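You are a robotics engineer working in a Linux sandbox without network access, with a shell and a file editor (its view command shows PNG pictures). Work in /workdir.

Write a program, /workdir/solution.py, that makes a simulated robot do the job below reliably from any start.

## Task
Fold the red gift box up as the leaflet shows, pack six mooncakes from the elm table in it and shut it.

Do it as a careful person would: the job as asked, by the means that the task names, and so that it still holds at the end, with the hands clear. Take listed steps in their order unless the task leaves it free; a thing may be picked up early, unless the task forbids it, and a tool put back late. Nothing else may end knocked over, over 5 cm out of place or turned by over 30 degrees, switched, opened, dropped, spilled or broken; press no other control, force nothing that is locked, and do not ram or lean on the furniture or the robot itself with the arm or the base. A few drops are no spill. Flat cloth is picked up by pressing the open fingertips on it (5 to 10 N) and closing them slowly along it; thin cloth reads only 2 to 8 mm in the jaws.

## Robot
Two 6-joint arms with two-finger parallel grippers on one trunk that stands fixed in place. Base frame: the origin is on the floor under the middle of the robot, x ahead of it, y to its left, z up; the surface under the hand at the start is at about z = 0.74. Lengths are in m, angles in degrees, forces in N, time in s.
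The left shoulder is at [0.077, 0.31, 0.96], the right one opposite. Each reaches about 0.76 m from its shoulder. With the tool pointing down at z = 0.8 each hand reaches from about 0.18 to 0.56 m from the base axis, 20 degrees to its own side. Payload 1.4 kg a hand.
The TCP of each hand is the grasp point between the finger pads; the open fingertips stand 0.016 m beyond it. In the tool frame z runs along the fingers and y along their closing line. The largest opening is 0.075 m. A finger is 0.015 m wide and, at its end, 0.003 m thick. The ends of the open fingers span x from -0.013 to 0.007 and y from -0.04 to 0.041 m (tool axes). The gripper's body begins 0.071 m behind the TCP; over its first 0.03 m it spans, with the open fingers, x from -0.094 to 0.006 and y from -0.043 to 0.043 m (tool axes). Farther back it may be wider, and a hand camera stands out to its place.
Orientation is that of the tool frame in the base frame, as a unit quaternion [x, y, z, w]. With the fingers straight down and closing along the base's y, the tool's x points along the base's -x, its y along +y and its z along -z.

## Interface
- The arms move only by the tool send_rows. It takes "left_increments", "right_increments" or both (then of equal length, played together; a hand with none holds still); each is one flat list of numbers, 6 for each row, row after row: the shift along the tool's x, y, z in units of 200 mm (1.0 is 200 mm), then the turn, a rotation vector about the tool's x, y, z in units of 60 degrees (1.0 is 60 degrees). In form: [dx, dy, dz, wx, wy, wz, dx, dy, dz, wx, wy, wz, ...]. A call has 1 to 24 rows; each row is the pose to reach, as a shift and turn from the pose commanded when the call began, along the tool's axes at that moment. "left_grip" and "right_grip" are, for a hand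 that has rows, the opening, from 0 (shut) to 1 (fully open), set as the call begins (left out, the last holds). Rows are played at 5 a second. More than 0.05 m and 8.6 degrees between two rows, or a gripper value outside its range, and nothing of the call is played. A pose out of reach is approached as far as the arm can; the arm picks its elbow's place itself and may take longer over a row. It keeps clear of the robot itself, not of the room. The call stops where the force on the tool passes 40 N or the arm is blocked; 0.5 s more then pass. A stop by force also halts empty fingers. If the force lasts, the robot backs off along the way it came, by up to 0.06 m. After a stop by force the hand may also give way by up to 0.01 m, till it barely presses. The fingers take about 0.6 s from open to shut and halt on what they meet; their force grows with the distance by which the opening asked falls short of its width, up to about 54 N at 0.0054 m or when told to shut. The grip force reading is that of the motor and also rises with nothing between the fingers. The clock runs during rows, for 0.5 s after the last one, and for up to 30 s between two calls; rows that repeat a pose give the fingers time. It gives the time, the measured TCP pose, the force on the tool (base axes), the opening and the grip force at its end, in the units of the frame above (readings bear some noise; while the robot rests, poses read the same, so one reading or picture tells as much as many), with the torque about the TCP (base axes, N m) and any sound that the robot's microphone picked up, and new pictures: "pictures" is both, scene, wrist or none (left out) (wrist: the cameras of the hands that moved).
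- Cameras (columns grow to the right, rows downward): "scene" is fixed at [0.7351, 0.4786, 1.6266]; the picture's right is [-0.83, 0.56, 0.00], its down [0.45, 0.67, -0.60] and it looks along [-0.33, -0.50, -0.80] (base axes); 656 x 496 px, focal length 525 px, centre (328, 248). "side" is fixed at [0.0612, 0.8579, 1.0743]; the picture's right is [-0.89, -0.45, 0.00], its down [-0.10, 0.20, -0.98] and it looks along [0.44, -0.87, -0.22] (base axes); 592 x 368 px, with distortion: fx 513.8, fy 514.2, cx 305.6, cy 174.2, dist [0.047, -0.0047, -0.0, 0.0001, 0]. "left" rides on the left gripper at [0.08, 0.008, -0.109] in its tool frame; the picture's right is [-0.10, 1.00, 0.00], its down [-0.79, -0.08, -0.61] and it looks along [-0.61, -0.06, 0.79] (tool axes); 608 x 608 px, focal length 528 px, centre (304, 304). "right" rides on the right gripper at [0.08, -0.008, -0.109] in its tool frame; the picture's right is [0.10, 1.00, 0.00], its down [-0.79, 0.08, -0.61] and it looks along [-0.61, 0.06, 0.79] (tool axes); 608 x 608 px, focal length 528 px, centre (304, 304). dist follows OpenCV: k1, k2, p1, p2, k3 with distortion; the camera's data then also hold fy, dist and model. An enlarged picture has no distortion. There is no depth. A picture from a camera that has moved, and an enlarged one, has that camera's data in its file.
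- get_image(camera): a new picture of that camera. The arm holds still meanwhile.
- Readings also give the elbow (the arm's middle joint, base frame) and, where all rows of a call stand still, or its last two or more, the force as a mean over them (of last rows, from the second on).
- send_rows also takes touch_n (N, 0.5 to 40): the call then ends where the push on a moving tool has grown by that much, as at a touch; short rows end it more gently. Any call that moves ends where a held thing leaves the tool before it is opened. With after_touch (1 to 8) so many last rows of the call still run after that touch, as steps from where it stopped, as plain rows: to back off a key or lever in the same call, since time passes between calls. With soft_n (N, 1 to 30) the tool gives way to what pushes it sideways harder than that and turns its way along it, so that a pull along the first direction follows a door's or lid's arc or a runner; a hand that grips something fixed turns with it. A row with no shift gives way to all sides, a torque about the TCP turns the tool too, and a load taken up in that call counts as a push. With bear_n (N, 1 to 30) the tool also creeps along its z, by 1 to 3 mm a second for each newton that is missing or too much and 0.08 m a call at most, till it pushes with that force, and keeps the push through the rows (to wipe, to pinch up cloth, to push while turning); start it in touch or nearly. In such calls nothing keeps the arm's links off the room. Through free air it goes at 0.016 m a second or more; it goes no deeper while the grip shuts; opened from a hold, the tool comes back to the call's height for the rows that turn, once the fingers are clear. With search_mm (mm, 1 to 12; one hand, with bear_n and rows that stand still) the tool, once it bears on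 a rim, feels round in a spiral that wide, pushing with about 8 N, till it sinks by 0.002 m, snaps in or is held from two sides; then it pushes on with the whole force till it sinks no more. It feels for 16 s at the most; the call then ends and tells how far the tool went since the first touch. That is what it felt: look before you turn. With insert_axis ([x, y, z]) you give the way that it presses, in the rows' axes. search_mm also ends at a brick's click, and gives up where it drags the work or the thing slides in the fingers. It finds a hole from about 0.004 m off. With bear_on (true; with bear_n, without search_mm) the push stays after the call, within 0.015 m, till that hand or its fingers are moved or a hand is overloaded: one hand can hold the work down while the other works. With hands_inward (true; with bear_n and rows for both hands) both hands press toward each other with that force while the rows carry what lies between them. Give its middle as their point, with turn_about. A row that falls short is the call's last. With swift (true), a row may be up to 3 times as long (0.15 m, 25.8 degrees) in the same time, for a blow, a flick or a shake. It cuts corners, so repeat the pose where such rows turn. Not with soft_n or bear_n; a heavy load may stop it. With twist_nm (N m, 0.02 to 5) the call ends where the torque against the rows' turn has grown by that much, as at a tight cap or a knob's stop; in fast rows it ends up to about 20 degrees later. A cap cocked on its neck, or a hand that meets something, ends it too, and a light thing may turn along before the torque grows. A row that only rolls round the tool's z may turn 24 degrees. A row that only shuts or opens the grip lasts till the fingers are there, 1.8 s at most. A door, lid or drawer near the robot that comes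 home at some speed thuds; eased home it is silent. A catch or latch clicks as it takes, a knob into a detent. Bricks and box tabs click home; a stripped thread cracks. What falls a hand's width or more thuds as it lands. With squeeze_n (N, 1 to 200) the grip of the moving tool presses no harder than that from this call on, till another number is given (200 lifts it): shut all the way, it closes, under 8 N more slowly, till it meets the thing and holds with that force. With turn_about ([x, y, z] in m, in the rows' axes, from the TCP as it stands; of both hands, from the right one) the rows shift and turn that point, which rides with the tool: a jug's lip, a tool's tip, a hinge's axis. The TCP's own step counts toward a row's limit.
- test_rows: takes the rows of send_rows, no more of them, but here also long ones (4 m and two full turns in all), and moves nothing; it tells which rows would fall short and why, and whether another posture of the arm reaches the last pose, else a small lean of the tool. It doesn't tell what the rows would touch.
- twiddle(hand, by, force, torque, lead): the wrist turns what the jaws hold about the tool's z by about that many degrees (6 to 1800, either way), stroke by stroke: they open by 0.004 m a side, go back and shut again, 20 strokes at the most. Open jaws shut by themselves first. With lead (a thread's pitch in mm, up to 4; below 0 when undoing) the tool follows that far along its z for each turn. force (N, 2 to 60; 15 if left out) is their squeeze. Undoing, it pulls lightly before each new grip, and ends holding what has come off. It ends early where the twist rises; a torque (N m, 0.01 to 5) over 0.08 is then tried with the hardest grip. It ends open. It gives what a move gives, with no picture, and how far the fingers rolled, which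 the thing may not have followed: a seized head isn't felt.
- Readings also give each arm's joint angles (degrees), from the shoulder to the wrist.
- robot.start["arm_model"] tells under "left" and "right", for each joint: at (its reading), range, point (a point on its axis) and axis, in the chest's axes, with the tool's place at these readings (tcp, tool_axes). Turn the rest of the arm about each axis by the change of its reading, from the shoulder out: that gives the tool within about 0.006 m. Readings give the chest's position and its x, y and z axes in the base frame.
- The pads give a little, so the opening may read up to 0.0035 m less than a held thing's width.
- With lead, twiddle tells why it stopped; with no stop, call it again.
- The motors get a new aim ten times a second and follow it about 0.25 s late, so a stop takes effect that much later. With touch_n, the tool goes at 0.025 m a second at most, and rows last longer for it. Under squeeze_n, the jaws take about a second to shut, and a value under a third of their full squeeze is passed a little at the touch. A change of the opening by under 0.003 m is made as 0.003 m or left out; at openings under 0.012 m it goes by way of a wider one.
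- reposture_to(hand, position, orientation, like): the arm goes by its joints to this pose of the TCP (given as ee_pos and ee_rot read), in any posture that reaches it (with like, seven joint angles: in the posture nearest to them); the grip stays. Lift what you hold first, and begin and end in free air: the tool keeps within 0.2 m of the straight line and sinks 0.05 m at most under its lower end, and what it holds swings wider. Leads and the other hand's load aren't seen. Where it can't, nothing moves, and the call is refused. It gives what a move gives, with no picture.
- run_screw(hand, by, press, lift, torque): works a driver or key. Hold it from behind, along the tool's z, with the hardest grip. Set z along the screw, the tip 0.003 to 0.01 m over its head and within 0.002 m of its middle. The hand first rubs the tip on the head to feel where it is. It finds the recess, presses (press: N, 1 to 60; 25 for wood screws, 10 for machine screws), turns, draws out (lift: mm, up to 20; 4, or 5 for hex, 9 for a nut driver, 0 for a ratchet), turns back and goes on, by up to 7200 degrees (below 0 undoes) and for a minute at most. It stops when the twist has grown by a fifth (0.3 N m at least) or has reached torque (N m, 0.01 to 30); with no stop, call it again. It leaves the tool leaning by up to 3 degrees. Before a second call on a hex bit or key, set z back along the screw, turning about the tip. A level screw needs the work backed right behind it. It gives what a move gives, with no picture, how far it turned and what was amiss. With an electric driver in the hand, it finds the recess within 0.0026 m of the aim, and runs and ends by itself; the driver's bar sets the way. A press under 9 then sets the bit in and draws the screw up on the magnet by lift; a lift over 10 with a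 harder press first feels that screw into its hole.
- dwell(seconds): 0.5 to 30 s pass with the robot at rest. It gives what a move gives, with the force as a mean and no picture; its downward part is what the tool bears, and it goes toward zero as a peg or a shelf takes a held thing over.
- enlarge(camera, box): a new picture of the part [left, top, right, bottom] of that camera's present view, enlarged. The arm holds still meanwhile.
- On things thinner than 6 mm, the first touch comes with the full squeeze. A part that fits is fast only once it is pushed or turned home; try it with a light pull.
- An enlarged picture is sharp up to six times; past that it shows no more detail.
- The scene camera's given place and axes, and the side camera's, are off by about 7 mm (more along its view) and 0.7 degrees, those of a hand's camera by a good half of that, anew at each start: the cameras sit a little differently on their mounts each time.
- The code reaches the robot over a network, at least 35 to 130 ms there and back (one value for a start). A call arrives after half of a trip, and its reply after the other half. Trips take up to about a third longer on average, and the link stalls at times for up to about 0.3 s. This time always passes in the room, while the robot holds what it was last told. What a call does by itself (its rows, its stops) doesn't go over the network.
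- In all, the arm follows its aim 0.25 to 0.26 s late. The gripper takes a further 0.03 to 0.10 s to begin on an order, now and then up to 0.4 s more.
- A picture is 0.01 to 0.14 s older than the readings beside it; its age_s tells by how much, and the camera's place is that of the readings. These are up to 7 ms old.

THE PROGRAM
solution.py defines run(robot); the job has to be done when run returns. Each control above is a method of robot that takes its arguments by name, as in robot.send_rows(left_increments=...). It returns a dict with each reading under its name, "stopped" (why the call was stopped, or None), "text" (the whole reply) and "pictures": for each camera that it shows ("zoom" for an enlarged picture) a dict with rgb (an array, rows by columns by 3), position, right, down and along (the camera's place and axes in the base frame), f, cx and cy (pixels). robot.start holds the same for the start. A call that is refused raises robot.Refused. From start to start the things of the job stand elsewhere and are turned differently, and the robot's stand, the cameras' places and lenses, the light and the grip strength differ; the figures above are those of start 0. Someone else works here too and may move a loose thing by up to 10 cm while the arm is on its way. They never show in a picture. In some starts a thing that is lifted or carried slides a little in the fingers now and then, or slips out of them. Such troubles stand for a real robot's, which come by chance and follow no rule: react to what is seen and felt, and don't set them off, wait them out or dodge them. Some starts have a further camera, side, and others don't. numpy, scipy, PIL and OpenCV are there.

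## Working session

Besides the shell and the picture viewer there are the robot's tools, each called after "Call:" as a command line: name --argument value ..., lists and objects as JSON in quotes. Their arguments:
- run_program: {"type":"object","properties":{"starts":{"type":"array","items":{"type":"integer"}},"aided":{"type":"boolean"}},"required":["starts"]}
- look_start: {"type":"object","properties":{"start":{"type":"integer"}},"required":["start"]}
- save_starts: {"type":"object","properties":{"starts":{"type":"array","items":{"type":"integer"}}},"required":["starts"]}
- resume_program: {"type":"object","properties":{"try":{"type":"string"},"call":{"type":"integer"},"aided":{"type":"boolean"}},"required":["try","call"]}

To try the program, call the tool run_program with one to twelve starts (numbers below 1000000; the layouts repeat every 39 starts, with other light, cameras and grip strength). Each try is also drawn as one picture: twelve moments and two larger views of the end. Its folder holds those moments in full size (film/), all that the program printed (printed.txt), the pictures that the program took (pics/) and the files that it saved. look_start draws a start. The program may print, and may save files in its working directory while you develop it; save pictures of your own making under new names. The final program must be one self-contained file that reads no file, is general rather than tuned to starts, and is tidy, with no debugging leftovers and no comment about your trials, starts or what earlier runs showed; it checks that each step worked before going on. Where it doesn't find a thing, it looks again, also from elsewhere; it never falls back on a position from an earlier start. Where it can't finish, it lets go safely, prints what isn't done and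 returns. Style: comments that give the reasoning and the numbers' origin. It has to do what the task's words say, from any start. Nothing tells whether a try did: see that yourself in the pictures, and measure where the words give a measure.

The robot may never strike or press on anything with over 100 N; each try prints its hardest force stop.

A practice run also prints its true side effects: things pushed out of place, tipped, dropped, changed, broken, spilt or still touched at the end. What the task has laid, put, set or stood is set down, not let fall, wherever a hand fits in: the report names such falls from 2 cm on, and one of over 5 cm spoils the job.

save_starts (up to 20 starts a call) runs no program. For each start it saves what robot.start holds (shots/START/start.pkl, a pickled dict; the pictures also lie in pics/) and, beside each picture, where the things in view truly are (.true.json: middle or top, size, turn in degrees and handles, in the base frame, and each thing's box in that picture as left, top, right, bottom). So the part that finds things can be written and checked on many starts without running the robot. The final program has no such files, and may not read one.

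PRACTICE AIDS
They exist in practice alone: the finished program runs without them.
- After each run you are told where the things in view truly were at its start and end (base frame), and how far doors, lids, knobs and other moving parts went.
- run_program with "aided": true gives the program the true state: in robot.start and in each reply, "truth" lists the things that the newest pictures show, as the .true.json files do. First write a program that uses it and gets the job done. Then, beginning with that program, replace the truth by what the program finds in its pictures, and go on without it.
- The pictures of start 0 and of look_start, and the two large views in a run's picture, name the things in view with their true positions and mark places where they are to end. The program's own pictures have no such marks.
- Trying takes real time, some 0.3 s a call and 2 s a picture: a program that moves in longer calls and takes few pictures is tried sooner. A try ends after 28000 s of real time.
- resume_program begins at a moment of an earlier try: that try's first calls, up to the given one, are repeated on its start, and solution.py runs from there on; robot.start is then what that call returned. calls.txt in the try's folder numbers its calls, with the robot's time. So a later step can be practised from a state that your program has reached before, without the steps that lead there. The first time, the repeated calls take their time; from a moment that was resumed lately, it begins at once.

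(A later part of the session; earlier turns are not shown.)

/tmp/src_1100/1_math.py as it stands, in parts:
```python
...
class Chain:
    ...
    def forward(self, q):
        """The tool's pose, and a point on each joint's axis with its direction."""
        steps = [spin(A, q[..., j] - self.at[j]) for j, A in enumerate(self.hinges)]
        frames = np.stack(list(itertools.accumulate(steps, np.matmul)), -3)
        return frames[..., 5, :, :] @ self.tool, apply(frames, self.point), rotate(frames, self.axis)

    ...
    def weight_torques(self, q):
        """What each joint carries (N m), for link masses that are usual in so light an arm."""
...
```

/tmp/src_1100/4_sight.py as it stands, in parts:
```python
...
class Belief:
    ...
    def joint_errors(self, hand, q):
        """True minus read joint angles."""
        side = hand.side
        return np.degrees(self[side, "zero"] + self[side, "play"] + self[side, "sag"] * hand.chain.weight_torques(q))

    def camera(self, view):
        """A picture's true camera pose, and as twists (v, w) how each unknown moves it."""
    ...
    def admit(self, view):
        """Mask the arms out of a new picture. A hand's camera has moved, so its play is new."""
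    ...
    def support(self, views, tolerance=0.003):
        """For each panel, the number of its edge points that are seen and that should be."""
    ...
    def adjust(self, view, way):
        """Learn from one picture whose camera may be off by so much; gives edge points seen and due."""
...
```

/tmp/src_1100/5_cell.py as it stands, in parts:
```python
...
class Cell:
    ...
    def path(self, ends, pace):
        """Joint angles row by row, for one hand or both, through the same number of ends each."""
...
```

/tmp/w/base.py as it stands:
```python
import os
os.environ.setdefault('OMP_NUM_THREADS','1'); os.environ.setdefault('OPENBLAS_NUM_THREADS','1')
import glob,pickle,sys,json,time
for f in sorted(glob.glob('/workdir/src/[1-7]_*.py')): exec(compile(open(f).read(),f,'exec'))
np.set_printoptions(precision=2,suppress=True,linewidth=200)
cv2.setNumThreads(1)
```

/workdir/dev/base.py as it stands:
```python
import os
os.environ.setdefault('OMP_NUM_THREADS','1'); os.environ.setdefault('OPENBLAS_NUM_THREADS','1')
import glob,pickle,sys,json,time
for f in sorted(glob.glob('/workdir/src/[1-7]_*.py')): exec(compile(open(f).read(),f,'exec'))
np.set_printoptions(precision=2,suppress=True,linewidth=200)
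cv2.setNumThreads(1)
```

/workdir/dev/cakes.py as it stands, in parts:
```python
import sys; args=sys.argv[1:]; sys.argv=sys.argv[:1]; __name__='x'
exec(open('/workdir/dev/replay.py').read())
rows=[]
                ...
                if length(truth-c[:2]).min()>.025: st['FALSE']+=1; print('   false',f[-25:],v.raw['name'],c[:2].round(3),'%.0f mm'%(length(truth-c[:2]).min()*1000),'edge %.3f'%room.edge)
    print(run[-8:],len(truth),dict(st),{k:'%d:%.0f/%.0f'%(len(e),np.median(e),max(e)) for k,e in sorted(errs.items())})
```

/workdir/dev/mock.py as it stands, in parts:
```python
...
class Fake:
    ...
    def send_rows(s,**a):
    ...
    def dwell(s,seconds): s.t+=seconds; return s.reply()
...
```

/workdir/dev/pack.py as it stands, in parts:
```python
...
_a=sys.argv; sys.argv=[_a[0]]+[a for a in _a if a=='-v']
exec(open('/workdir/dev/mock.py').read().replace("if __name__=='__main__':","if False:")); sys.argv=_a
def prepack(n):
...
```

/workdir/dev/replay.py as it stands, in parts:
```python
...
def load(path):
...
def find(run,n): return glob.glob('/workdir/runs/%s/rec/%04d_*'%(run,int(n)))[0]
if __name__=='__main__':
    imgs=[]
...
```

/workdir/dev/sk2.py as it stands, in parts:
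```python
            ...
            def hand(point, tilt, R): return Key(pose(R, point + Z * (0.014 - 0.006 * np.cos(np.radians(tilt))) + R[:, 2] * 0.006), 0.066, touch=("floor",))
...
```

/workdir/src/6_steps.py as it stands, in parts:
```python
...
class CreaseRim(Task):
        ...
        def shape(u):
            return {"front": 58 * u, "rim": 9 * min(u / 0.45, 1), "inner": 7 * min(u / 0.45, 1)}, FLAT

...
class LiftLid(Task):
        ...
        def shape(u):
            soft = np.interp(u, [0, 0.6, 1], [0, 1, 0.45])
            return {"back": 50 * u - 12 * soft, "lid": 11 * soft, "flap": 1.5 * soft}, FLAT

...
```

View /workdir/view/a.png

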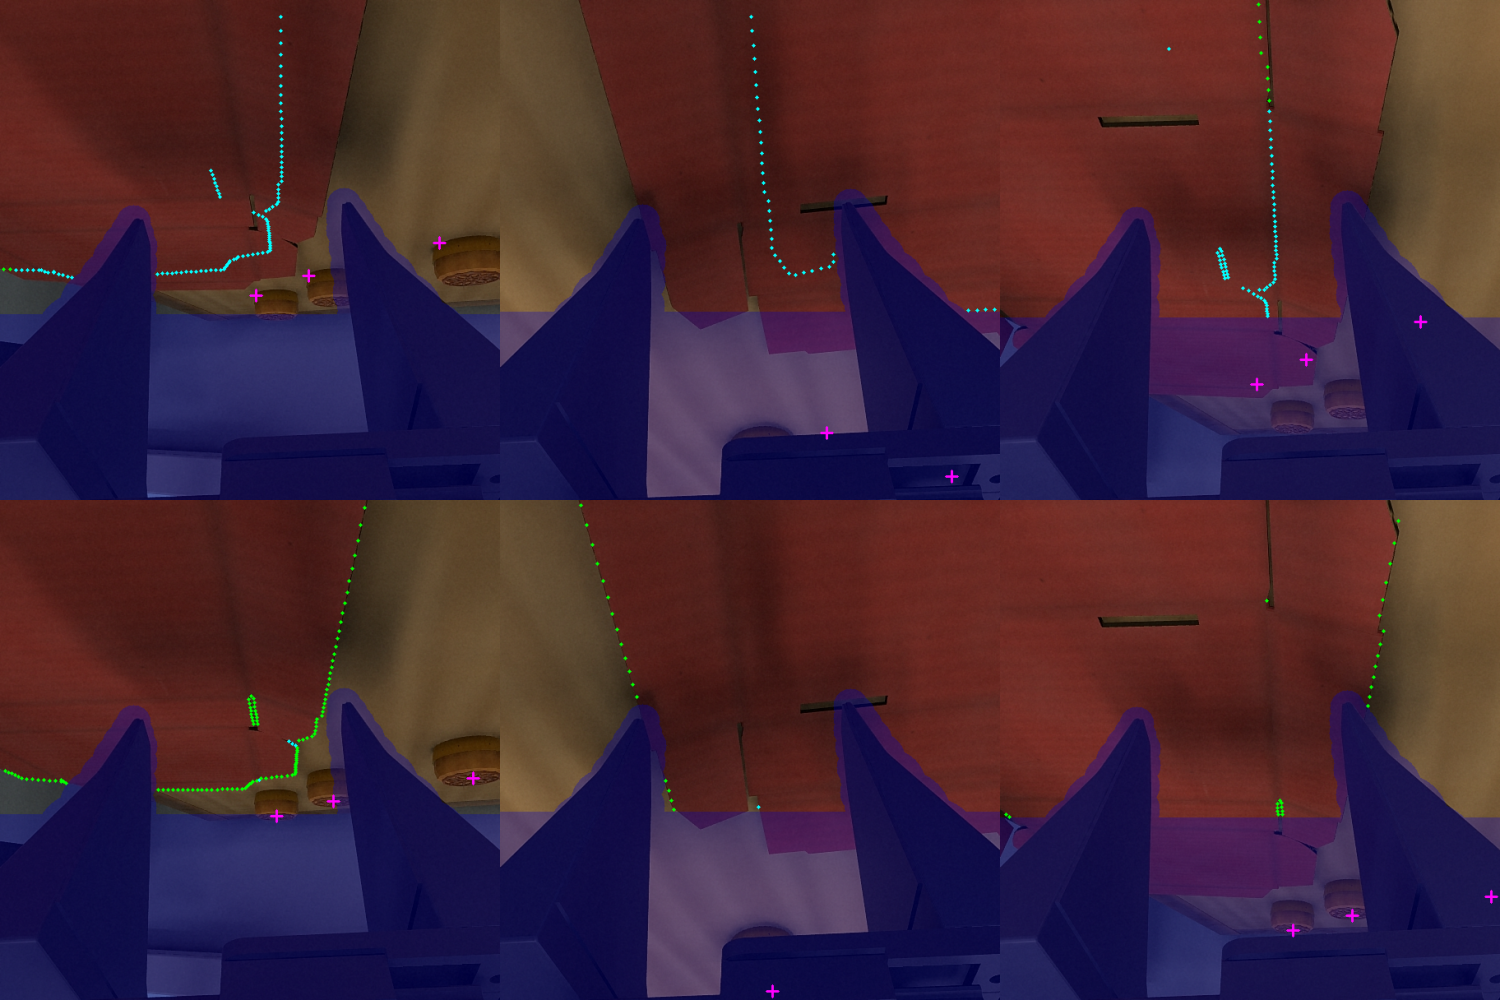

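```bash
cd /workdir; cat > /tmp/g2.py <<'EOF'
import sys; _a=sys.argv; sys.argv=['x']
exec(open('/workdir/dev/replay.py').read().replace("if __name__=='__main__':","if False:"))
np.set_printoptions(precision=1,suppress=True,linewidth=200)
for f in sorted(glob.glob('/workdir/runs/%s/rec/*glance*'%_a[1])):
    d,views,b0,b1,room=load(f); v=views[-1]; s=v.hand.side
    if s!=_a[2]: continue
    b=copy.deepcopy(b0); b.admit(v); s0=[x.sum() for x in b.support([v])]
    i=b.part[s,'play']; b.P[i,i]=np.radians(2)**2
    c0=b.camera(v)[0]; r=b.adjust(v,0.03); c1=b.camera(v)[0]
    print(os.path.basename(f)[:4],str(d['task'])[:12].ljust(12),'q',v.hand.q,'tq',v.hand.chain.weight_torques(v.hand.q)[1:5],'%.0f/%.0f'%tuple(s0),'%.0f/%.0f'%r,'play',np.degrees(b[s,'play']),'cam',(c1-c0)[:3,3]*1000)
EOF
python3 /tmp/g2.py 100_start64 left; grep -n "^ *\(8[5-7]\|9[6-8]\) " runs/100_start64/calls.log | cut -c1-400
```

```text
0024 RaiseSides   q [ 21.3  25.1 113.4  30.4  85.3  70.1] tq [8.5 4.8 0.4 0. ] 40/42 42/43 play [ 0.1 -0.4 -0.   0.2 -0.5  0.3] cam [-0.1 -1.1  3.2]
0076 Carry        q [ 37.9  22.3 115.1  38.4  87.3 -94.3] tq [8.  4.6 0.2 0. ] 23/25 24/25 play [ 0.1 -0.  -0.  -0.   0.  -0.1] cam [ 0.2 -0.6  0.2]
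0087 ('side', -1) q [ 29.2  67.7  37.2  62.   53.3 -76. ] tq [13.9  5.7  0.4  0.3] 2/67 65/72 play [ 0.5  0.1  3.4 -0.1  0.4  0.3] cam [-12.8   2.  -14.9]
0098 ('side', -1) q [26.7 71.2 25.7 74.5 87.4 98.9] tq [13.9  5.6  0.3  0. ] 0/34 7/36 play [0. 0. 0. 0. 0. 0.] cam [0. 0. 0.]
0108 ('side', -1) q [ 29.3  68.   32.3  69.   68.2 -77.2] tq [13.9  5.7  0.4  0.2] 6/45 9/46 play [0. 0. 0. 0. 0. 0.] cam [0. 0. 0.]
0129 ('side', -1) q [ 30.1  64.6  41.5  62.4  68.8 -69.1] tq [13.7  5.7  0.4  0.2] 1/43 38/40 play [0.2 0.4 0.7 0.8 0.3 0. ] cam [-4.9  1.5 -5.4]
0156 ('back ear', q [24.1 41.3 81.1 52.2 87.  -8.3] tq [11.1  5.3  0.2  0. ] 14/40 40/41 play [ 0.2 -0.3 -0.2  0.   0.1  0.2] cam [ 0.1 -2.   2.1]
0172 ('back ear', q [10.9 39.7 88.5 52.4 73.3 66.7] tq [10.6  4.9  0.1  0.2] 41/74 74/77 play [-0.1 -0.2 -0.2 -0.2 -0.4 -0.1] cam [1.2 0.4 2.3]
0190 ('front ear' q [ 22.1  10.9 132.7  24.8  77.1  98.4] tq [6.2 4.5 0.4 0.1] 65/74 69/73 play [-0.1  0.4  0.2 -0.9 -0.5  0.2] cam [ 1.2  0.  -1.1]
0206 ('front ear' q [ 27.2  58.   51.5  64.6  88.  -86. ] tq [13.   5.6  0.3  0. ] 33/42 44/45 play [ 0.2 -1.1 -0.1  0.4  0.3  0. ] cam [-0.7 -1.2 10.1]
0222 CreaseRim    q [19.5 35.2 96.9 40.4 81.1 10.6] tq [10.1  5.   0.3  0.1] 34/39 44/45 play [ 0.2 -0.3 -0.   0.3  0.   0.2] cam [-0.8 -1.   2.2]
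0253 RollFront    q [-0.9 41.5 98.6 36.4 33.7 -3.2] tq [10.3  4.5  0.2  0.5] 65/73 70/73 play [ 0.3  0.  -0.5  0.7  0.2 -0. ] cam [ 0.9 -1.1  2.1]
0294 LiftLid      q [ 34.8  47.9  70.5  53.9  57.2 -86.8] tq [12.   5.4  0.3  0.3] 46/68 66/72 play [ 0.8 -0.1 -0.4  0.2  1.4  0.9] cam [-1.7 -3.1  4.6]
0317 Carry        q [29.4 46.7 71.4 57.  87.3 27.7] tq [11.8  5.4  0.2  0. ] 5/52 33/34 play [ 0.5  0.1 -0.1 -0.   0.1  0.5] cam [-1.6 -3.9 -0.3]
0328 ('wing', -1) q [ 24.6  54.9  56.   64.   87.3 -17.1] tq [12.7  5.5  0.2  0. ] 21/31 50/51 play [ 0.8 -0.2 -0.1 -0.1  0.7  0.7] cam [-1.9 -5.3  2. ]
0346 Carry        q [ 24.   55.   55.9  64.   87.3 -17.7] tq [12.7  5.5  0.2  0. ] 25/31 50/51 play [ 0.8 -0.3 -0.2 -0.2  1.   0.6] cam [-1.5 -5.7  2.6]
0357 ('wing', 1)  q [21.8 57.8 51.3 65.7 87.2 -5. ] tq [13.   5.5  0.2  0. ] 30/51 32/33 play [ 0.4 -0.  -0.  -0.   0.2  0.2] cam [-1.1 -2.7  0.2]
0375 Carry        q [21.7 58.1 50.9 66.2 87.3 -5.7] tq [13.   5.5  0.2  0. ] 43/50 50/51 play [ 0.6 -0.1 -0.  -0.   0.8  0.5] cam [-1.5 -3.8  0.5]
0386 flap         q [21.7 44.4 75.4 55.1 87.2 11.1] tq [11.5  5.3  0.2  0. ] 42/51 48/50 play [ 0.4  0.1 -0.   0.   0.2  0.5] cam [-1.1 -2.9 -0.3]
0418 cake 1       q [32.8 49.5 70.2 38.2 85.6 -7.9] tq [12.5  5.8  0.7  0. ] 2/28 16/27 play [-0.3  0.1 -0.2 -0.2  0.1 -0. ] cam [2.3 0.8 0. ]
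0431 cake 2       q [  28.8   52.1   64.2   60.5   79.1 -101.4] tq [12.3  5.4  0.2  0.1] 73/85 94/102 play [-1.1  1.  -1.7  1.4 -2.  -0.7] cam [ 4.4  5.5 -4.8]
0444 cake 3       q [36.8 41.1 88.7 33.1 99.2 39.6] tq [11.1  5.3  0.6 -0.1] 16/22 24/25 play [-0.3 -0.   0.  -0.3 -0.3 -0.5] cam [1.8 1.9 0.1]
0494 ShutLid      q [  1.7  23.7 133.6 -23.8  46.4  23.1] tq [7.8 4.3 1.1 0.3] 60/72 69/72 play [-0.1 -0.2  0.1  0.  -0.   0. ] cam [-0.3  0.5  0.8]
0504 ShutLid      q [ 28.3  11.6 115.2  15.9  98.6  14.4] tq [ 7.7  5.9  1.  -0.1] 25/43 42/44 play [ 0.  -1.3  1.   0.5  0.1  0.8] cam [-5.8  1.4  2.1]
0520 PressLid     q [20.8 38.5 80.2 56.9 86.8 69.1] tq [10.8  5.4  0.2  0. ] 25/60 77/80 play [ 0.3 -0.3 -0.3  0.4  0.1  0.4] cam [-0.6 -2.4  3. ]
100:85 151 get_image {'camera': 'right'} 
103:86 156 l[17] [-117.   -2.   65.] w66.0 F[ 7. -1.  0.] B(-12,-7,1)   
104:87 156 get_image {'camera': 'left'} 
116:96 168 get_image {'camera': 'scene'} 
118:97 173 l[21] [-135.  -45.   78.] w66.0 F[ 5. -1. -1.] r[21] [ 56. 280. 239.] w75.0 F[1. 1. 0.] B(-12,-7,1)   
119:98 173 get_image {'camera': 'left'} 
```

```bash
cd /workdir; sed -n '/^class Chain/,$p' src/1_math.py; cat > /tmp/g3.py <<'EOF'
import sys; _a=sys.argv; sys.argv=['x']
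exec(open('/workdir/dev/replay.py').read().replace("if __name__=='__main__':","if False:"))
np.set_printoptions(precision=2,suppress=True,linewidth=200)
for n in _a[2:]:
    d,views,b0,b1,room=load(find(_a[1],n)); v=views[-1]; s=v.hand.side; h=v.hand
    T=h.chain.forward(h.q)[0]
    print(n,'q',h.q,'cmd',h.command,'fk-read',(T-h.read)[:3,3]*1000,'read',h.read[:3,3],'mount',v.mount[:3,3]*1000,'err',b0.joint_errors(h,h.q),'age',v.raw['picture'].get('age_s'))
EOF
python3 /tmp/g3.py 100_start64 76 87 98 108 129 206; ls runs/100_start64; sed -n 84,90p runs/100_start64/calls.txt | cut -c1-300
```

```text
class Chain:
    """The six joints of an arm, from robot.start["arm_model"], whose third entry never moves."""

    USED = [0, 1, 3, 4, 5, 6]

    def __init__(self, model, chest):
        self.at, self.range, point, axis = (np.array(model[key])[self.USED]
                                            for key in ("at", "range", "point", "axis"))
        self.point, self.axis = p, a = apply(chest, point), unit(rotate(chest, axis))
        self.hinges = [hinge(*line) for line in zip(p, a)]
        self.tool = chest @ pose(Rotation.from_matrix(np.transpose(model["tool_axes"])).as_matrix(), model["tcp"])
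        # The last two axes meet in the wrist point, which makes the inverse a closed form.
        self.wrist = p[5] + a[5] * np.dot(p[4] - p[5], a[5])
        self.wrist_in_tool = apply(inverse(self.tool), self.wrist)

    def forward(self, q):
        """The tool's pose, and a point on each joint's axis with its direction."""
        steps = [spin(A, q[..., j] - self.at[j]) for j, A in enumerate(self.hinges)]
        frames = np.stack(list(itertools.accumulate(steps, np.matmul)), -3)
        return frames[..., 5, :, :] @ self.tool, apply(frames, self.point), rotate(frames, self.axis)

    def joints(self, T):
        """Joint angles (elbow up) for a tool pose; NaN beyond the arm's length."""
        p, a, n = self.point, self.axis, self.axis[1]
        pan = angle_about(self.wrist - p[0], apply(T, self.wrist_in_tool) - p[0], a[0])
        T = spin(self.hinges[0], -pan) @ T
        pitch = angle_about(self.wrist - p[3], T[..., :3, 2], n)
        reach = apply(T, self.wrist_in_tool) - turn(n, pitch) @ (self.wrist - p[3]) - p[1]
        upper, fore = p[2] - p[1], p[3] - p[2]
        lu, lf, d = (length(cross(v, n)) for v in (upper, fore, reach))
        bend = (d * d - lu * lu - lf * lf) / (2 * lu * lf)
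        elbow = np.degrees(np.arccos(np.where(abs(bend) <= 1, bend, np.nan))) - angle_about(upper, fore, n)
        shoulder = angle_about(upper + turn(n, elbow) @ fore, reach, n)
        R = turn(n, -pitch) @ T[..., :3, :3]
        lean = angle_about(self.tool[:3, 2], R[..., 2], a[4])
        roll = angle_about(self.tool[:3, 0], rotate(turn(a[4], -lean), R[..., 0]), a[5])
        q = np.stack([pan, shoulder, elbow * np.sign(a[2] @ n),
                      (pitch - shoulder - elbow) * np.sign(a[3] @ n), lean, roll], -1)
        middle = self.range.mean(1)
        return (self.at + q - middle + 180) % 360 - 180 + middle

    def weight_torques(self, q):
        """What each joint carries (N m), for link masses that are usual in so light an arm."""
        T, p, a = self.forward(q)
        centres = np.concatenate([(p[..., 1:4, :] + p[..., 2:5, :]) / 2,
                                  spread(T, np.array([self.wrist_in_tool, [-0.044, 0, -0.09]]))], -2)
        weights = -9.81 * np.outer([1.5, 1.0, 0.5, 0.4, 0.75], Z)
        moments = (cross(centres[..., None, :, :] - p[..., None, :], weights) * a[..., None, :]).sum(-1)
        return np.triu(moments, -1).sum(-1)
76 q [ 37.88  22.33 115.09  38.43  87.26 -94.33] cmd [-36.22  25.17  79.84  74.63  90.46 -36.23] fk-read [ 0.04 -0.04  0.01] read [0.36 0.11 0.82] mount [  80.2     7.94 -109.38] err [ 0.33 -0.29  0.59  3.61  2.49  2.21] age 0.047
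87 q [ 29.22  67.68  37.25  62.01  53.32 -76.02] cmd [-36.22  25.17  79.84  74.63  90.46 -36.23] fk-read [ 0.05 -0.01  0.  ] read [ 0.52 -0.03  0.83] mount [  79.22    8.58 -109.9 ] err [ 0.33 -0.23  0.56  3.68  2.65  2.32] age 0.026
98 q [26.75 71.17 25.68 74.54 87.39 98.91] cmd [-36.22  25.17  79.84  74.63  90.46 -36.23] fk-read [ 0.06 -0.01  0.01] read [0.54 0.   0.84] mount [  79.91    7.04 -111.05] err [ 0.47 -0.16  0.51  3.69  2.39  2.21] age 0.021
108 q [ 29.33  68.05  32.28  68.96  68.2  -77.15] cmd [-36.22  25.17  79.84  74.63  90.46 -36.23] fk-read [ 0.06 -0.02  0.  ] read [0.53 0.01 0.83] mount [  79.78    8.08 -109.35] err [ 0.48 -0.15  0.51  3.75  2.19  2.17] age 0.039
129 q [ 30.14  64.58  41.47  62.42  68.77 -69.06] cmd [-36.22  25.17  79.84  74.63  90.46 -36.23] fk-read [ 0.06 -0.02  0.  ] read [0.52 0.01 0.82] mount [  80.15    7.51 -109.39] err [ 0.35 -0.11  0.39  3.92  2.61  2.31] age 0.03
206 q [ 27.17  58.    51.45  64.56  87.95 -86.01] cmd [-36.22  25.17  79.84  74.63  90.46 -36.23] fk-read [ 0.06 -0.02  0.  ] read [0.54 0.1  0.83] mount [  80.1     8.45 -109.62] err [0.53 0.22 0.4  3.87 2.52 2.41] age 0.024
calls.log
calls.txt
cp
film
film.png
out.txt
pics
printed.txt
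rec
solution.py
84 151.3 s get_image
85 151.4 s get_image
86 156.1 s send_rows
87 156.2 s get_image
88 157.6 s send_rows
89 159.0 s send_rows
90 162.8 s send_rows
```

```bash
cd /workdir; cat > /tmp/g4.py <<'EOF'
import sys; _a=sys.argv; sys.argv=['x']
exec(open('/workdir/dev/replay.py').read().replace("if __name__=='__main__':","if False:"))
np.set_printoptions(precision=1,suppress=True,linewidth=200)
for f in sorted(glob.glob('/workdir/runs/%s_*/rec/*glance*'%_a[1])):
    d=pickle.load(open(f,'rb')); r=d['views'][-1]; s=r['name']
    if r['hands'][s]['q'][2]>float(_a[2]): continue
    d,views,b0,b1,room=load(f); v=views[-1]
    b=copy.deepcopy(b0); b.admit(v); s0=[x.sum() for x in b.support([v])]
    i=b.part[s,'play']; b.P[i,i]=np.radians(2)**2
    c0=b.camera(v)[0]; r=b.adjust(v,0.04); c1=b.camera(v)[0]
    print(f.split('/')[3][-7:],os.path.basename(f)[:4],s[0],str(d['task'])[:12].ljust(12),'q',v.hand.q,'%.0f/%.0f'%tuple(s0),'%.0f/%.0f'%r,'cam',(c1-c0)[:3,3]*1000,'mv',(v.mount[:3,3]-[.08,.008*v.hand.sign,-.1094])*1000)
print(v.hand.chain.range, v.hand.chain.at)
EOF
python3 /tmp/g4.py 100 48
```

```text
start63 0104 l ('side', -1) q [ 25.4  64.7  43.2  58.1  58.2 -70.6] 55/65 59/66 cam [0.8 3.2 1.7] mv [ 0.6 -0.  -0.3]
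start63 0203 l ('front ear' q [ 20.3  64.9  39.6  64.5  68.6 -69.8] 33/36 34/37 cam [-0.8  2.1  1.7] mv [ 0.6  0.2 -0.4]
start64 0087 l ('side', -1) q [ 29.2  67.7  37.2  62.   53.3 -76. ] 2/67 65/72 cam [-12.8   2.  -14.9] mv [-0.8  0.6 -0.5]
start64 0098 l ('side', -1) q [26.7 71.2 25.7 74.5 87.4 98.9] 0/34 8/36 cam [0. 0. 0.] mv [-0.1 -1.  -1.6]
start64 0108 l ('side', -1) q [ 29.3  68.   32.3  69.   68.2 -77.2] 6/45 17/18 cam [-19.5  -0.9 -34. ] mv [-0.2  0.1  0.1]
start64 0129 l ('side', -1) q [ 30.1  64.6  41.5  62.4  68.8 -69.1] 1/43 38/40 cam [-4.9  1.5 -5.4] mv [ 0.1 -0.5  0. ]
start64 0174 r ('back ear', q [ 22.5  62.2  43.7  70.5  75.6 -89.2] 29/32 32/33 cam [-1.6  0.3  4.6] mv [ 0.2 -0.1  1.1]
start65 0109 l ('side', -1) q [ 24.8  67.2  39.   58.6  56.4 -58.6] 23/65 60/66 cam [-1.2  4.9  9. ] mv [-0.2 -0.3  0.4]
start65 0143 r ('back ear', q [ 21.2  67.5  32.8  77.   76.9 -64.9] 32/45 43/44 cam [-3.2  1.2 -0.6] mv [-0.2  0.5  0.9]
start67 0073 l ('side', -1) q [ 22.6  62.7  46.8  57.5  55.3 -71.6] 60/64 58/65 cam [-0.2 -1.1  0.7] mv [-0.3 -0.  -0. ]
start67 0118 r ('back ear', q [ 21.7  64.8  38.8  71.6  79.2 -61.8] 37/43 41/43 cam [-3.   2.3  0.5] mv [-0.   0.   1.1]
start67 0150 l ('front ear' q [ 17.2  64.9  39.6  73.5  64.  -84.2] 29/32 31/32 cam [ 0.3 -0.   2.9] mv [-0.5 -0.5 -0.1]
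start68 0094 l ('side', -1) q [ 28.1  64.   45.1  59.6  56.8 -64.5] 38/73 66/72 cam [-0.4  1.8  0.8] mv [ 0.1  0.6 -0.5]
start68 0139 r ('back ear', q [ 22.5  62.7  42.5  72.9  79.2 -59.2] 28/43 40/42 cam [-2.6 -0.5 -1.1] mv [ 0.3 -0.2  1. ]
start70 0062 l ('side', -1) q [ 24.3  63.8  41.2  61.3  76.8 -46.4] 36/45 44/46 cam [-0.5  1.3  3. ] mv [-0.2  0.   0. ]
start70 0139 l ('front ear' q [ 24.1  61.   45.2  71.3  79.6 -65. ] 33/43 39/42 cam [-1.1  1.1 -1.7] mv [-0.4 -0.4  0.1]
start72 0073 l ('side', -1) q [ 29.   66.8  38.8  62.8  57.5 -68.7] 59/67 61/66 cam [ 1.9  4.6 -0.1] mv [-0.1 -0.7 -0.5]
start72 0434 r cake 4       q [45.9 66.3 42.6 54.7 91.1  8.9] 28/29 28/29 cam [ 0.8 -1.3 -0.2] mv [0.6 0.2 1.1]
start76 0107 r ('back ear', q [ 22.6  72.6  21.3  80.5  78.5 -59.6] 16/45 39/42 cam [-5.5  5.7 -5.5] mv [ 0.2 -0.3  1.1]
start76 0139 l ('front ear' q [ 21.8  67.6  32.9  76.2  78.7 -63. ] 11/43 40/44 cam [-0.8  3.7  1.8] mv [ 0.2 -0.7 -0.2]
start77 0093 l ('side', -1) q [ 23.5  68.9  33.7  63.6  54.  -73. ] 40/69 63/69 cam [0.6 1.3 4.1] mv [ 0.1 -0.6 -0.1]
start77 0138 r ('back ear', q [ 22.5  65.4  37.3  71.9  78.4 -63.4] 33/43 40/43 cam [-3.7  1.7  1.4] mv [0.5 0.3 1.1]
start92 0134 l ('side', -1) q [ 18.2  67.4  38.2  64.5  53.7 -72.7] 31/71 64/70 cam [-3.3 -4.9 -2.2] mv [ 1.5 -2.1  1.3]
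[[-148.  173.]
 [ -88.  118.]
 [   2.  175.]
 [ -88.   88.]
 [   2.  178.]
 [-118.  118.]] [16.3 21.9 84.5 73.2 90.2 16.4]
```

```bash
cd /workdir; cat > solution.py <<'EOF'
import numpy as np, cv2
def show(r):
    print({k:v for k,v in r.items() if k.startswith('left') or k=='time'})
def run(robot):
    show(robot.start)
    for n,cam in enumerate(('left','scene')):
        r=robot.get_image(camera=cam); show(r); print(list(r))
        cv2.imwrite('p%d.png'%n,r['pictures'][cam]['rgb'][...,::-1])
    r=robot.dwell(seconds=3); show(r)
    r=robot.get_image(camera='left'); cv2.imwrite('p2.png',r['pictures']['left']['rgb'][...,::-1])
    try:
        r=robot.get_image(camera='side'); cv2.imwrite('p3.png',r['pictures']['side']['rgb'][...,::-1])
    except Exception as e: print(e)
EOF
```

```text
(no output)
```

Call:
resume_program --try "100_start64" --call 97 --aided true

```text
start 64: the program ran to its end; ended at 176 s after 5 calls; force stops 0; side effects: none; picture: runs/101_start64/film.png
truly, at the start (base frame, m): red gift box middle [0.469, 0.035, 0.741], turned 146.0 degrees; mooncake middle [0.422, 0.247, 0.753], turned -95.0 degrees; red gift box inside top [0.468, 0.033, 0.743], turned 146.0 degrees; mooncake middle [0.489, -0.279, 0.753], turned 10.0 degrees; mooncake middle [0.574, 0.227, 0.753], turned -7.0 degrees; mooncake middle [0.417, -0.337, 0.753], turned -79.0 degrees; mooncake middle [0.595, -0.231, 0.753], turned -7.0 degrees; mooncake middle [0.496, 0.308, 0.753], turned -29.0 degrees; red gift box lid flap middle [0.319, -0.189, 0.741], turned to 0.0 degrees (shut 90.0, open 0.0); wide green plug middle [0.372, 0.559, 0.744], turned -107.0 degrees; red gift box lid middle [0.366, -0.118, 0.741], turned to 0.0 degrees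 (shut 90.0, open 0.0); small green plug middle [0.414, 0.557, 0.744], turned 88.0 degrees; red gift box left lid wing middle [0.454, -0.181, 0.741], turned to 0.0 degrees (shut 90.0, open 0.0); green lead middle [0.393, 0.445, 0.742]; wide yellow plug middle [0.452, 0.559, 0.744], turned -21.0 degrees; red gift box right lid wing middle [0.276, -0.061, 0.741], turned to 0.0 degrees (shut 90.0, open 0.0)
truly, at the end (base frame, m): red gift box middle [0.404, 0.004, 0.741], turned 164.0 degrees; mooncake middle [0.422, 0.247, 0.753], turned -95.0 degrees; red gift box inside top [0.403, 0.002, 0.743], turned 164.0 degrees; mooncake middle [0.489, -0.279, 0.753], turned 10.0 degrees; mooncake middle [0.574, 0.227, 0.753], turned -7.0 degrees; mooncake middle [0.417, -0.337, 0.753], turned -79.0 degrees; mooncake middle [0.595, -0.231, 0.753], turned -7.0 degrees; mooncake middle [0.496, 0.308, 0.753], turned -29.0 degrees; red gift box left side middle [0.515, -0.028, 0.749], turned to 21.3 degrees (shut 90.0, open 0.0); red gift box left front ear middle [0.541, 0.064, 0.749], turned to 0.6 degrees (shut 90.0, open 0.0); red gift box front wall middle [0.43, 0.095, 0.742], turned to 0.1 degrees (shut 90.0, open 0.0); red gift box wall top middle [0.436, 0.118, 0.742], turned to 0.1 degrees (shut 90.0, open 0.0); red gift box left back ear middle [0.489, -0.119, 0.749], turned to 1.1 degrees (shut 90.0, open 0.0); red gift box inner wall middle [0.443, 0.14, 0.742], turned to -0.0 degrees (shut 90.0, open 0.0); red gift box back wall middle [0.378, -0.088, 0.742], turned to 1.2 degrees (shut 90.0, open 0.0); red gift box right side middle [0.31, 0.03, 0.762], turned to 86.0 degrees (shut 90.0, open 0.0)
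truly, parts that move: red gift box lid flap turns from 90 (shut) to 0 (open) degrees: 0 at the start, 0 to 0 on the way, 0 at the end; red gift box lid turns from 90 (shut) to 0 (open) degrees: 0 at the start, -1.3 to 2.2 on the way, -1.2 at the end; red gift box left lid wing turns from 90 (shut) to 0 (open) degrees: 0 at the start, 0 to 7.5 on the way, 1.4 at the end; red gift box right lid wing turns from 90 (shut) to 0 (open) degrees: 0 at the start, 0 to 0 on the way, -0 at the end; red gift box back wall turns from 90 (shut) to 0 (open) degrees: -0 at the start, -0 to 15.3 on the way, 1.2 at the end; red gift box right front ear turns from 90 (shut) to 0 (open) degrees: 0 at the start, -20.5 to 0 on the way, -8 at the end; red gift box right side turns from 90 (shut) to 0 (open) degrees: 0 at the start, 0 to 145.1 on the way, 86 at the end; red gift box right back ear turns from 90 (shut) to 0 (open) degrees: 0 at the start, -20.9 to 0 on the way, -8.3 at the end
{'time': 172.7, 'left_ee_pos': [0.5394, 0.0012, 0.841], 'left_ee_rot': [-0.586, 0.807, -0.077, 0.014], 'left_ft_force': [-4.7, 2.5, 0.0], 'left_wrist_torque': [-0.09, -0.15, 0.03], 'left_width': 0.066, 'left_grasp_force': 0.0, 'left_joint angles': [26.7, 71.2, 0.0, 25.7, 74.5, 87.3, 98.9], 'left_elbow': [0.3012, 0.1789, 1.045], "left joints allow a turn about the tool's z of": [0.0, -10.0]}
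{}
['stopped', 'text', 'taken', 'truth', 'pictures']
{}
['stopped', 'text', 'taken', 'truth', 'pictures']
{'time': 176.4, 'left_ee_pos': [0.5318, 0.004, 0.8106], 'left_ee_rot': [-0.587, 0.808, -0.057, 0.003], 'left_ft_force': [-25.3, 13.3, -4.3], 'left_mean force': [-14.68, 7.39, -2.74], 'left_wrist_torque': [-0.19, -0.32, 0.01], 'left_width': 0.066, 'left_grasp_force': 0.0, 'left_joint angles': [26.8, 71.7, 0.0, 31.1, 71.1, 87.4, 98.9], 'left_elbow': [0.3009, 0.178, 1.0428]}
```

```bash
cd /workdir; cat runs/101_start64/printed.txt | head -3 >/dev/null; python3 -c "
import cv2,numpy as np,glob
fs=sorted(glob.glob('runs/101_start64/p?.png')); print(fs)
im=[cv2.imread(f) for f in fs]
im=[cv2.resize(i,None,fx=560/i.shape[0],fy=560/i.shape[0]) for i in im]
cv2.imwrite('view/a.png',np.hstack(im[:3]))
if len(im)>3: cv2.imwrite('view/b.png',im[3])
"; grep -n "out of reach\|joints allow" runs/100_start64/calls.log | head
```

```text
['runs/101_start64/p0.png', 'runs/101_start64/p1.png', 'runs/101_start64/p2.png', 'runs/101_start64/p3.png']
```

View /workdir/view/a.png

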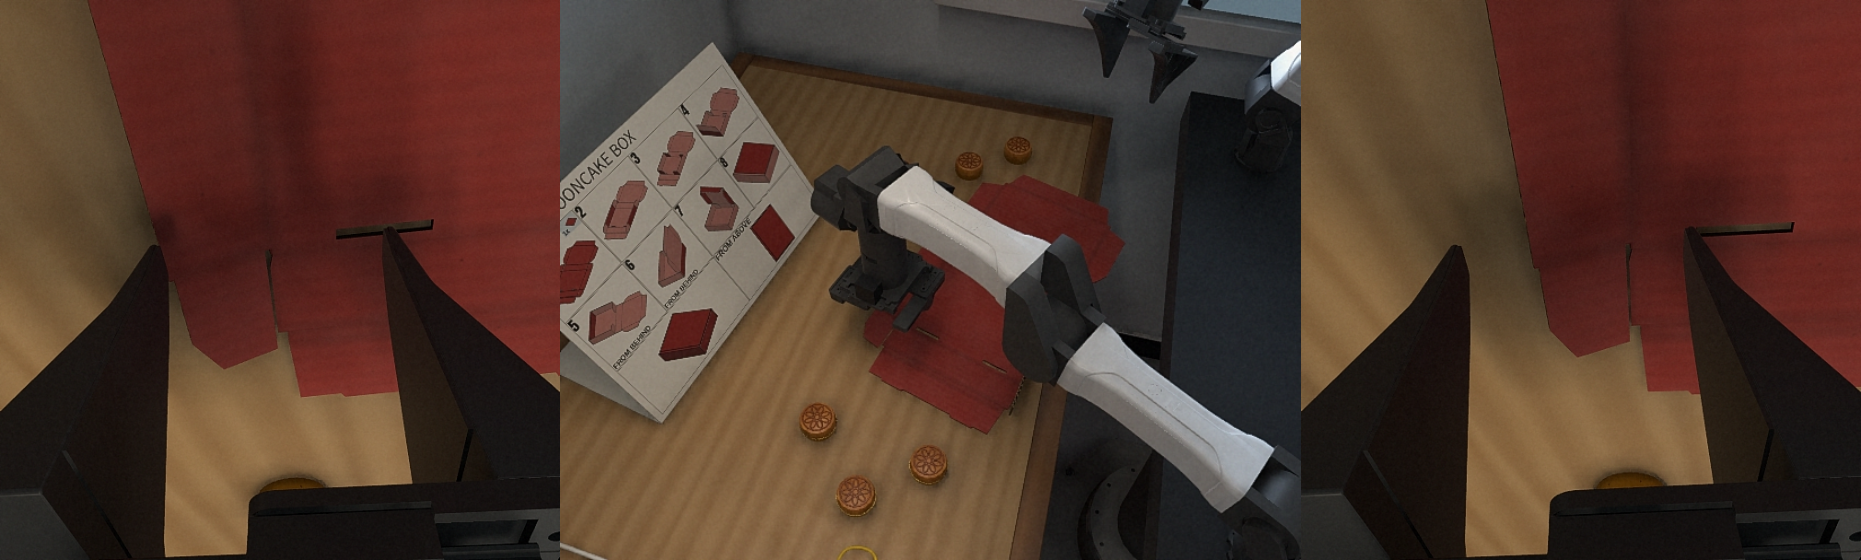

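```bash
cd /workdir; cat > solution.py <<'EOF'
import numpy as np, cv2
def show(r):
    print(r['time'],r['left_ee_pos'],r['left_ft_force'],r['left_joint angles'])
def run(robot):
    show(robot.start)
    for n in range(8):
        r=robot.get_image(camera='left'); p=r['pictures']['left']; print('   cam',r['taken'],p['position'],p.get('age_s'))
        cv2.imwrite('p%d.png'%n,p['rgb'][...,::-1])
    for n in range(10):
        show(robot.dwell(seconds=0.5))
    for n in range(4):
        show(robot.send_rows(left_increments=[0]*6))
EOF
```

```text
(no output)
```

Call:
resume_program --try "100_start64" --call 97

```text
start 64: the program ran to its end; ended at 187 s after 22 calls; force stops 0; side effects: none; picture: runs/102_start64/film.png
truly, at the start (base frame, m): red gift box middle [0.469, 0.035, 0.741], turned 146.0 degrees; mooncake middle [0.422, 0.247, 0.753], turned -95.0 degrees; red gift box inside top [0.468, 0.033, 0.743], turned 146.0 degrees; mooncake middle [0.489, -0.279, 0.753], turned 10.0 degrees; mooncake middle [0.574, 0.227, 0.753], turned -7.0 degrees; mooncake middle [0.417, -0.337, 0.753], turned -79.0 degrees; mooncake middle [0.595, -0.231, 0.753], turned -7.0 degrees; mooncake middle [0.496, 0.308, 0.753], turned -29.0 degrees; red gift box lid flap middle [0.319, -0.189, 0.741], turned to 0.0 degrees (shut 90.0, open 0.0); wide green plug middle [0.372, 0.559, 0.744], turned -107.0 degrees; red gift box lid middle [0.366, -0.118, 0.741], turned to 0.0 degrees (shut 90.0, open 0.0); small green plug middle [0.414, 0.557, 0.744], turned 88.0 degrees; red gift box left lid wing middle [0.454, -0.181, 0.741], turned to 0.0 degrees (shut 90.0, open 0.0); green lead middle [0.393, 0.445, 0.742]; wide yellow plug middle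 [0.452, 0.559, 0.744], turned -21.0 degrees; red gift box right lid wing middle [0.276, -0.061, 0.741], turned to 0.0 degrees (shut 90.0, open 0.0)
truly, at the end (base frame, m): red gift box middle [0.404, 0.004, 0.741], turned 164.0 degrees; mooncake middle [0.422, 0.247, 0.753], turned -95.0 degrees; red gift box inside top [0.403, 0.002, 0.743], turned 164.0 degrees; mooncake middle [0.489, -0.279, 0.753], turned 10.0 degrees; mooncake middle [0.574, 0.227, 0.753], turned -7.0 degrees; mooncake middle [0.417, -0.337, 0.753], turned -79.0 degrees; mooncake middle [0.595, -0.231, 0.753], turned -7.0 degrees; mooncake middle [0.496, 0.308, 0.753], turned -29.0 degrees; red gift box left side middle [0.515, -0.028, 0.749], turned to 21.3 degrees (shut 90.0, open 0.0); red gift box left front ear middle [0.541, 0.064, 0.749], turned to 0.6 degrees (shut 90.0, open 0.0); red gift box front wall middle [0.43, 0.095, 0.742], turned to 0.1 degrees (shut 90.0, open 0.0); red gift box wall top middle [0.436, 0.118, 0.742], turned to 0.1 degrees (shut 90.0, open 0.0); red gift box left back ear middle [0.489, -0.119, 0.749], turned to 1.1 degrees (shut 90.0, open 0.0); red gift box inner wall middle [0.443, 0.14, 0.742], turned to -0.0 degrees (shut 90.0, open 0.0); red gift box back wall middle [0.378, -0.088, 0.742], turned to 1.2 degrees (shut 90.0, open 0.0); red gift box right side middle [0.31, 0.03, 0.762], turned to 86.0 degrees (shut 90.0, open 0.0)
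truly, parts that move: red gift box lid flap turns from 90 (shut) to 0 (open) degrees: 0 at the start, 0 to 0 on the way, 0 at the end; red gift box lid turns from 90 (shut) to 0 (open) degrees: 0 at the start, 0 to 0 on the way, 0 at the end; red gift box left lid wing turns from 90 (shut) to 0 (open) degrees: 0 at the start, 0 to 0 on the way, 0 at the end; red gift box right lid wing turns from 90 (shut) to 0 (open) degrees: 0 at the start, 0 to 0 on the way, 0 at the end; red gift box left front ear turns from 90 (shut) to 0 (open) degrees: 0.6 at the start, 0.6 to 0.6 on the way, 0.6 at the end; red gift box left side turns from 90 (shut) to 0 (open) degrees: 21.3 at the start, 21.3 to 21.3 on the way, 21.3 at the end; red gift box front wall turns from 90 (shut) to 0 (open) degrees: 0.1 at the start, 0.1 to 0.1 on the way, 0.1 at the end; red gift box wall top turns from 90 (shut) to 0 (open) degrees: 0.1 at the start, 0.1 to 0.1 on the way, 0.1 at the end
172.7 [0.5394, 0.0012, 0.841] [-4.7, 2.5, 0.0] [26.7, 71.2, 0.0, 25.7, 74.5, 87.3, 98.9]
   cam  [ 0.4952 -0.0605  0.9549] 0.045
   cam  [ 0.4945 -0.0621  0.9571] 0.025
   cam  [ 0.495  -0.0623  0.96  ] 0.028
   cam  [ 0.4967 -0.0627  0.9618] 0.032
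   cam  [ 0.4976 -0.0631  0.9612] 0.025
   cam  [ 0.4986 -0.0635  0.9593] 0.028
   cam  [ 0.4994 -0.0638  0.9575] 0.022
   cam  [ 0.4999 -0.0643  0.9546] 0.025
174.3 [0.5496, -0.0051, 0.8377] [-5.9, 3.1, -1.4] [26.8, 71.7, 0.0, 25.9, 71.1, 87.4, 98.9]
175.3 [0.5318, 0.004, 0.8108] [-25.7, 13.4, -5.6] [26.8, 71.7, 0.0, 31.2, 71.1, 87.4, 98.9]
176.4 [0.5319, 0.004, 0.8109] [-25.5, 13.3, -3.8] [26.8, 71.7, 0.0, 31.1, 71.1, 87.4, 98.9]
177.4 [0.5319, 0.004, 0.8108] [-24.5, 12.7, -5.4] [26.8, 71.7, 0.0, 31.1, 71.1, 87.4, 98.9]
178.4 [0.5319, 0.004, 0.8108] [-25.4, 12.7, -4.1] [26.8, 71.7, 0.0, 31.1, 71.1, 87.4, 98.9]
179.5 [0.5318, 0.004, 0.8107] [-25.0, 12.5, -4.0] [26.8, 71.7, 0.0, 31.1, 71.1, 87.4, 98.9]
180.6 [0.5318, 0.004, 0.8106] [-24.7, 12.3, -4.4] [26.8, 71.7, 0.0, 31.1, 71.1, 87.4, 98.9]
181.6 [0.5318, 0.004, 0.8105] [-25.9, 12.5, -4.3] [26.8, 71.8, 0.0, 31.1, 71.1, 87.4, 98.9]
182.6 [0.5318, 0.004, 0.8104] [-25.5, 12.4, -4.8] [26.8, 71.8, 0.0, 31.1, 71.1, 87.4, 98.9]
183.7 [0.5318, 0.004, 0.8103] [-24.9, 12.8, -4.2] [26.8, 71.8, 0.0, 31.1, 71.1, 87.4, 98.9]
184.4 [0.5317, 0.004, 0.8103] [-25.3, 12.8, -4.9] [26.8, 71.8, 0.0, 31.1, 71.1, 87.4, 98.9]
185.2 [0.5317, 0.0042, 0.8103] [-25.9, 12.9, -4.5] [26.8, 71.8, 0.0, 31.1, 71.1, 87.4, 98.9]
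186.0 [0.5317, 0.0042, 0.8103] [-24.5, 12.3, -4.0] [26.9, 71.8, 0.0, 31.1, 71.1, 87.4, 98.9]
186.7 [0.5317, 0.0042, 0.8102] [-24.7, 12.8, -5.2] [26.9, 71.8, 0.0, 31.1, 71.1, 87.4, 98.9]
```

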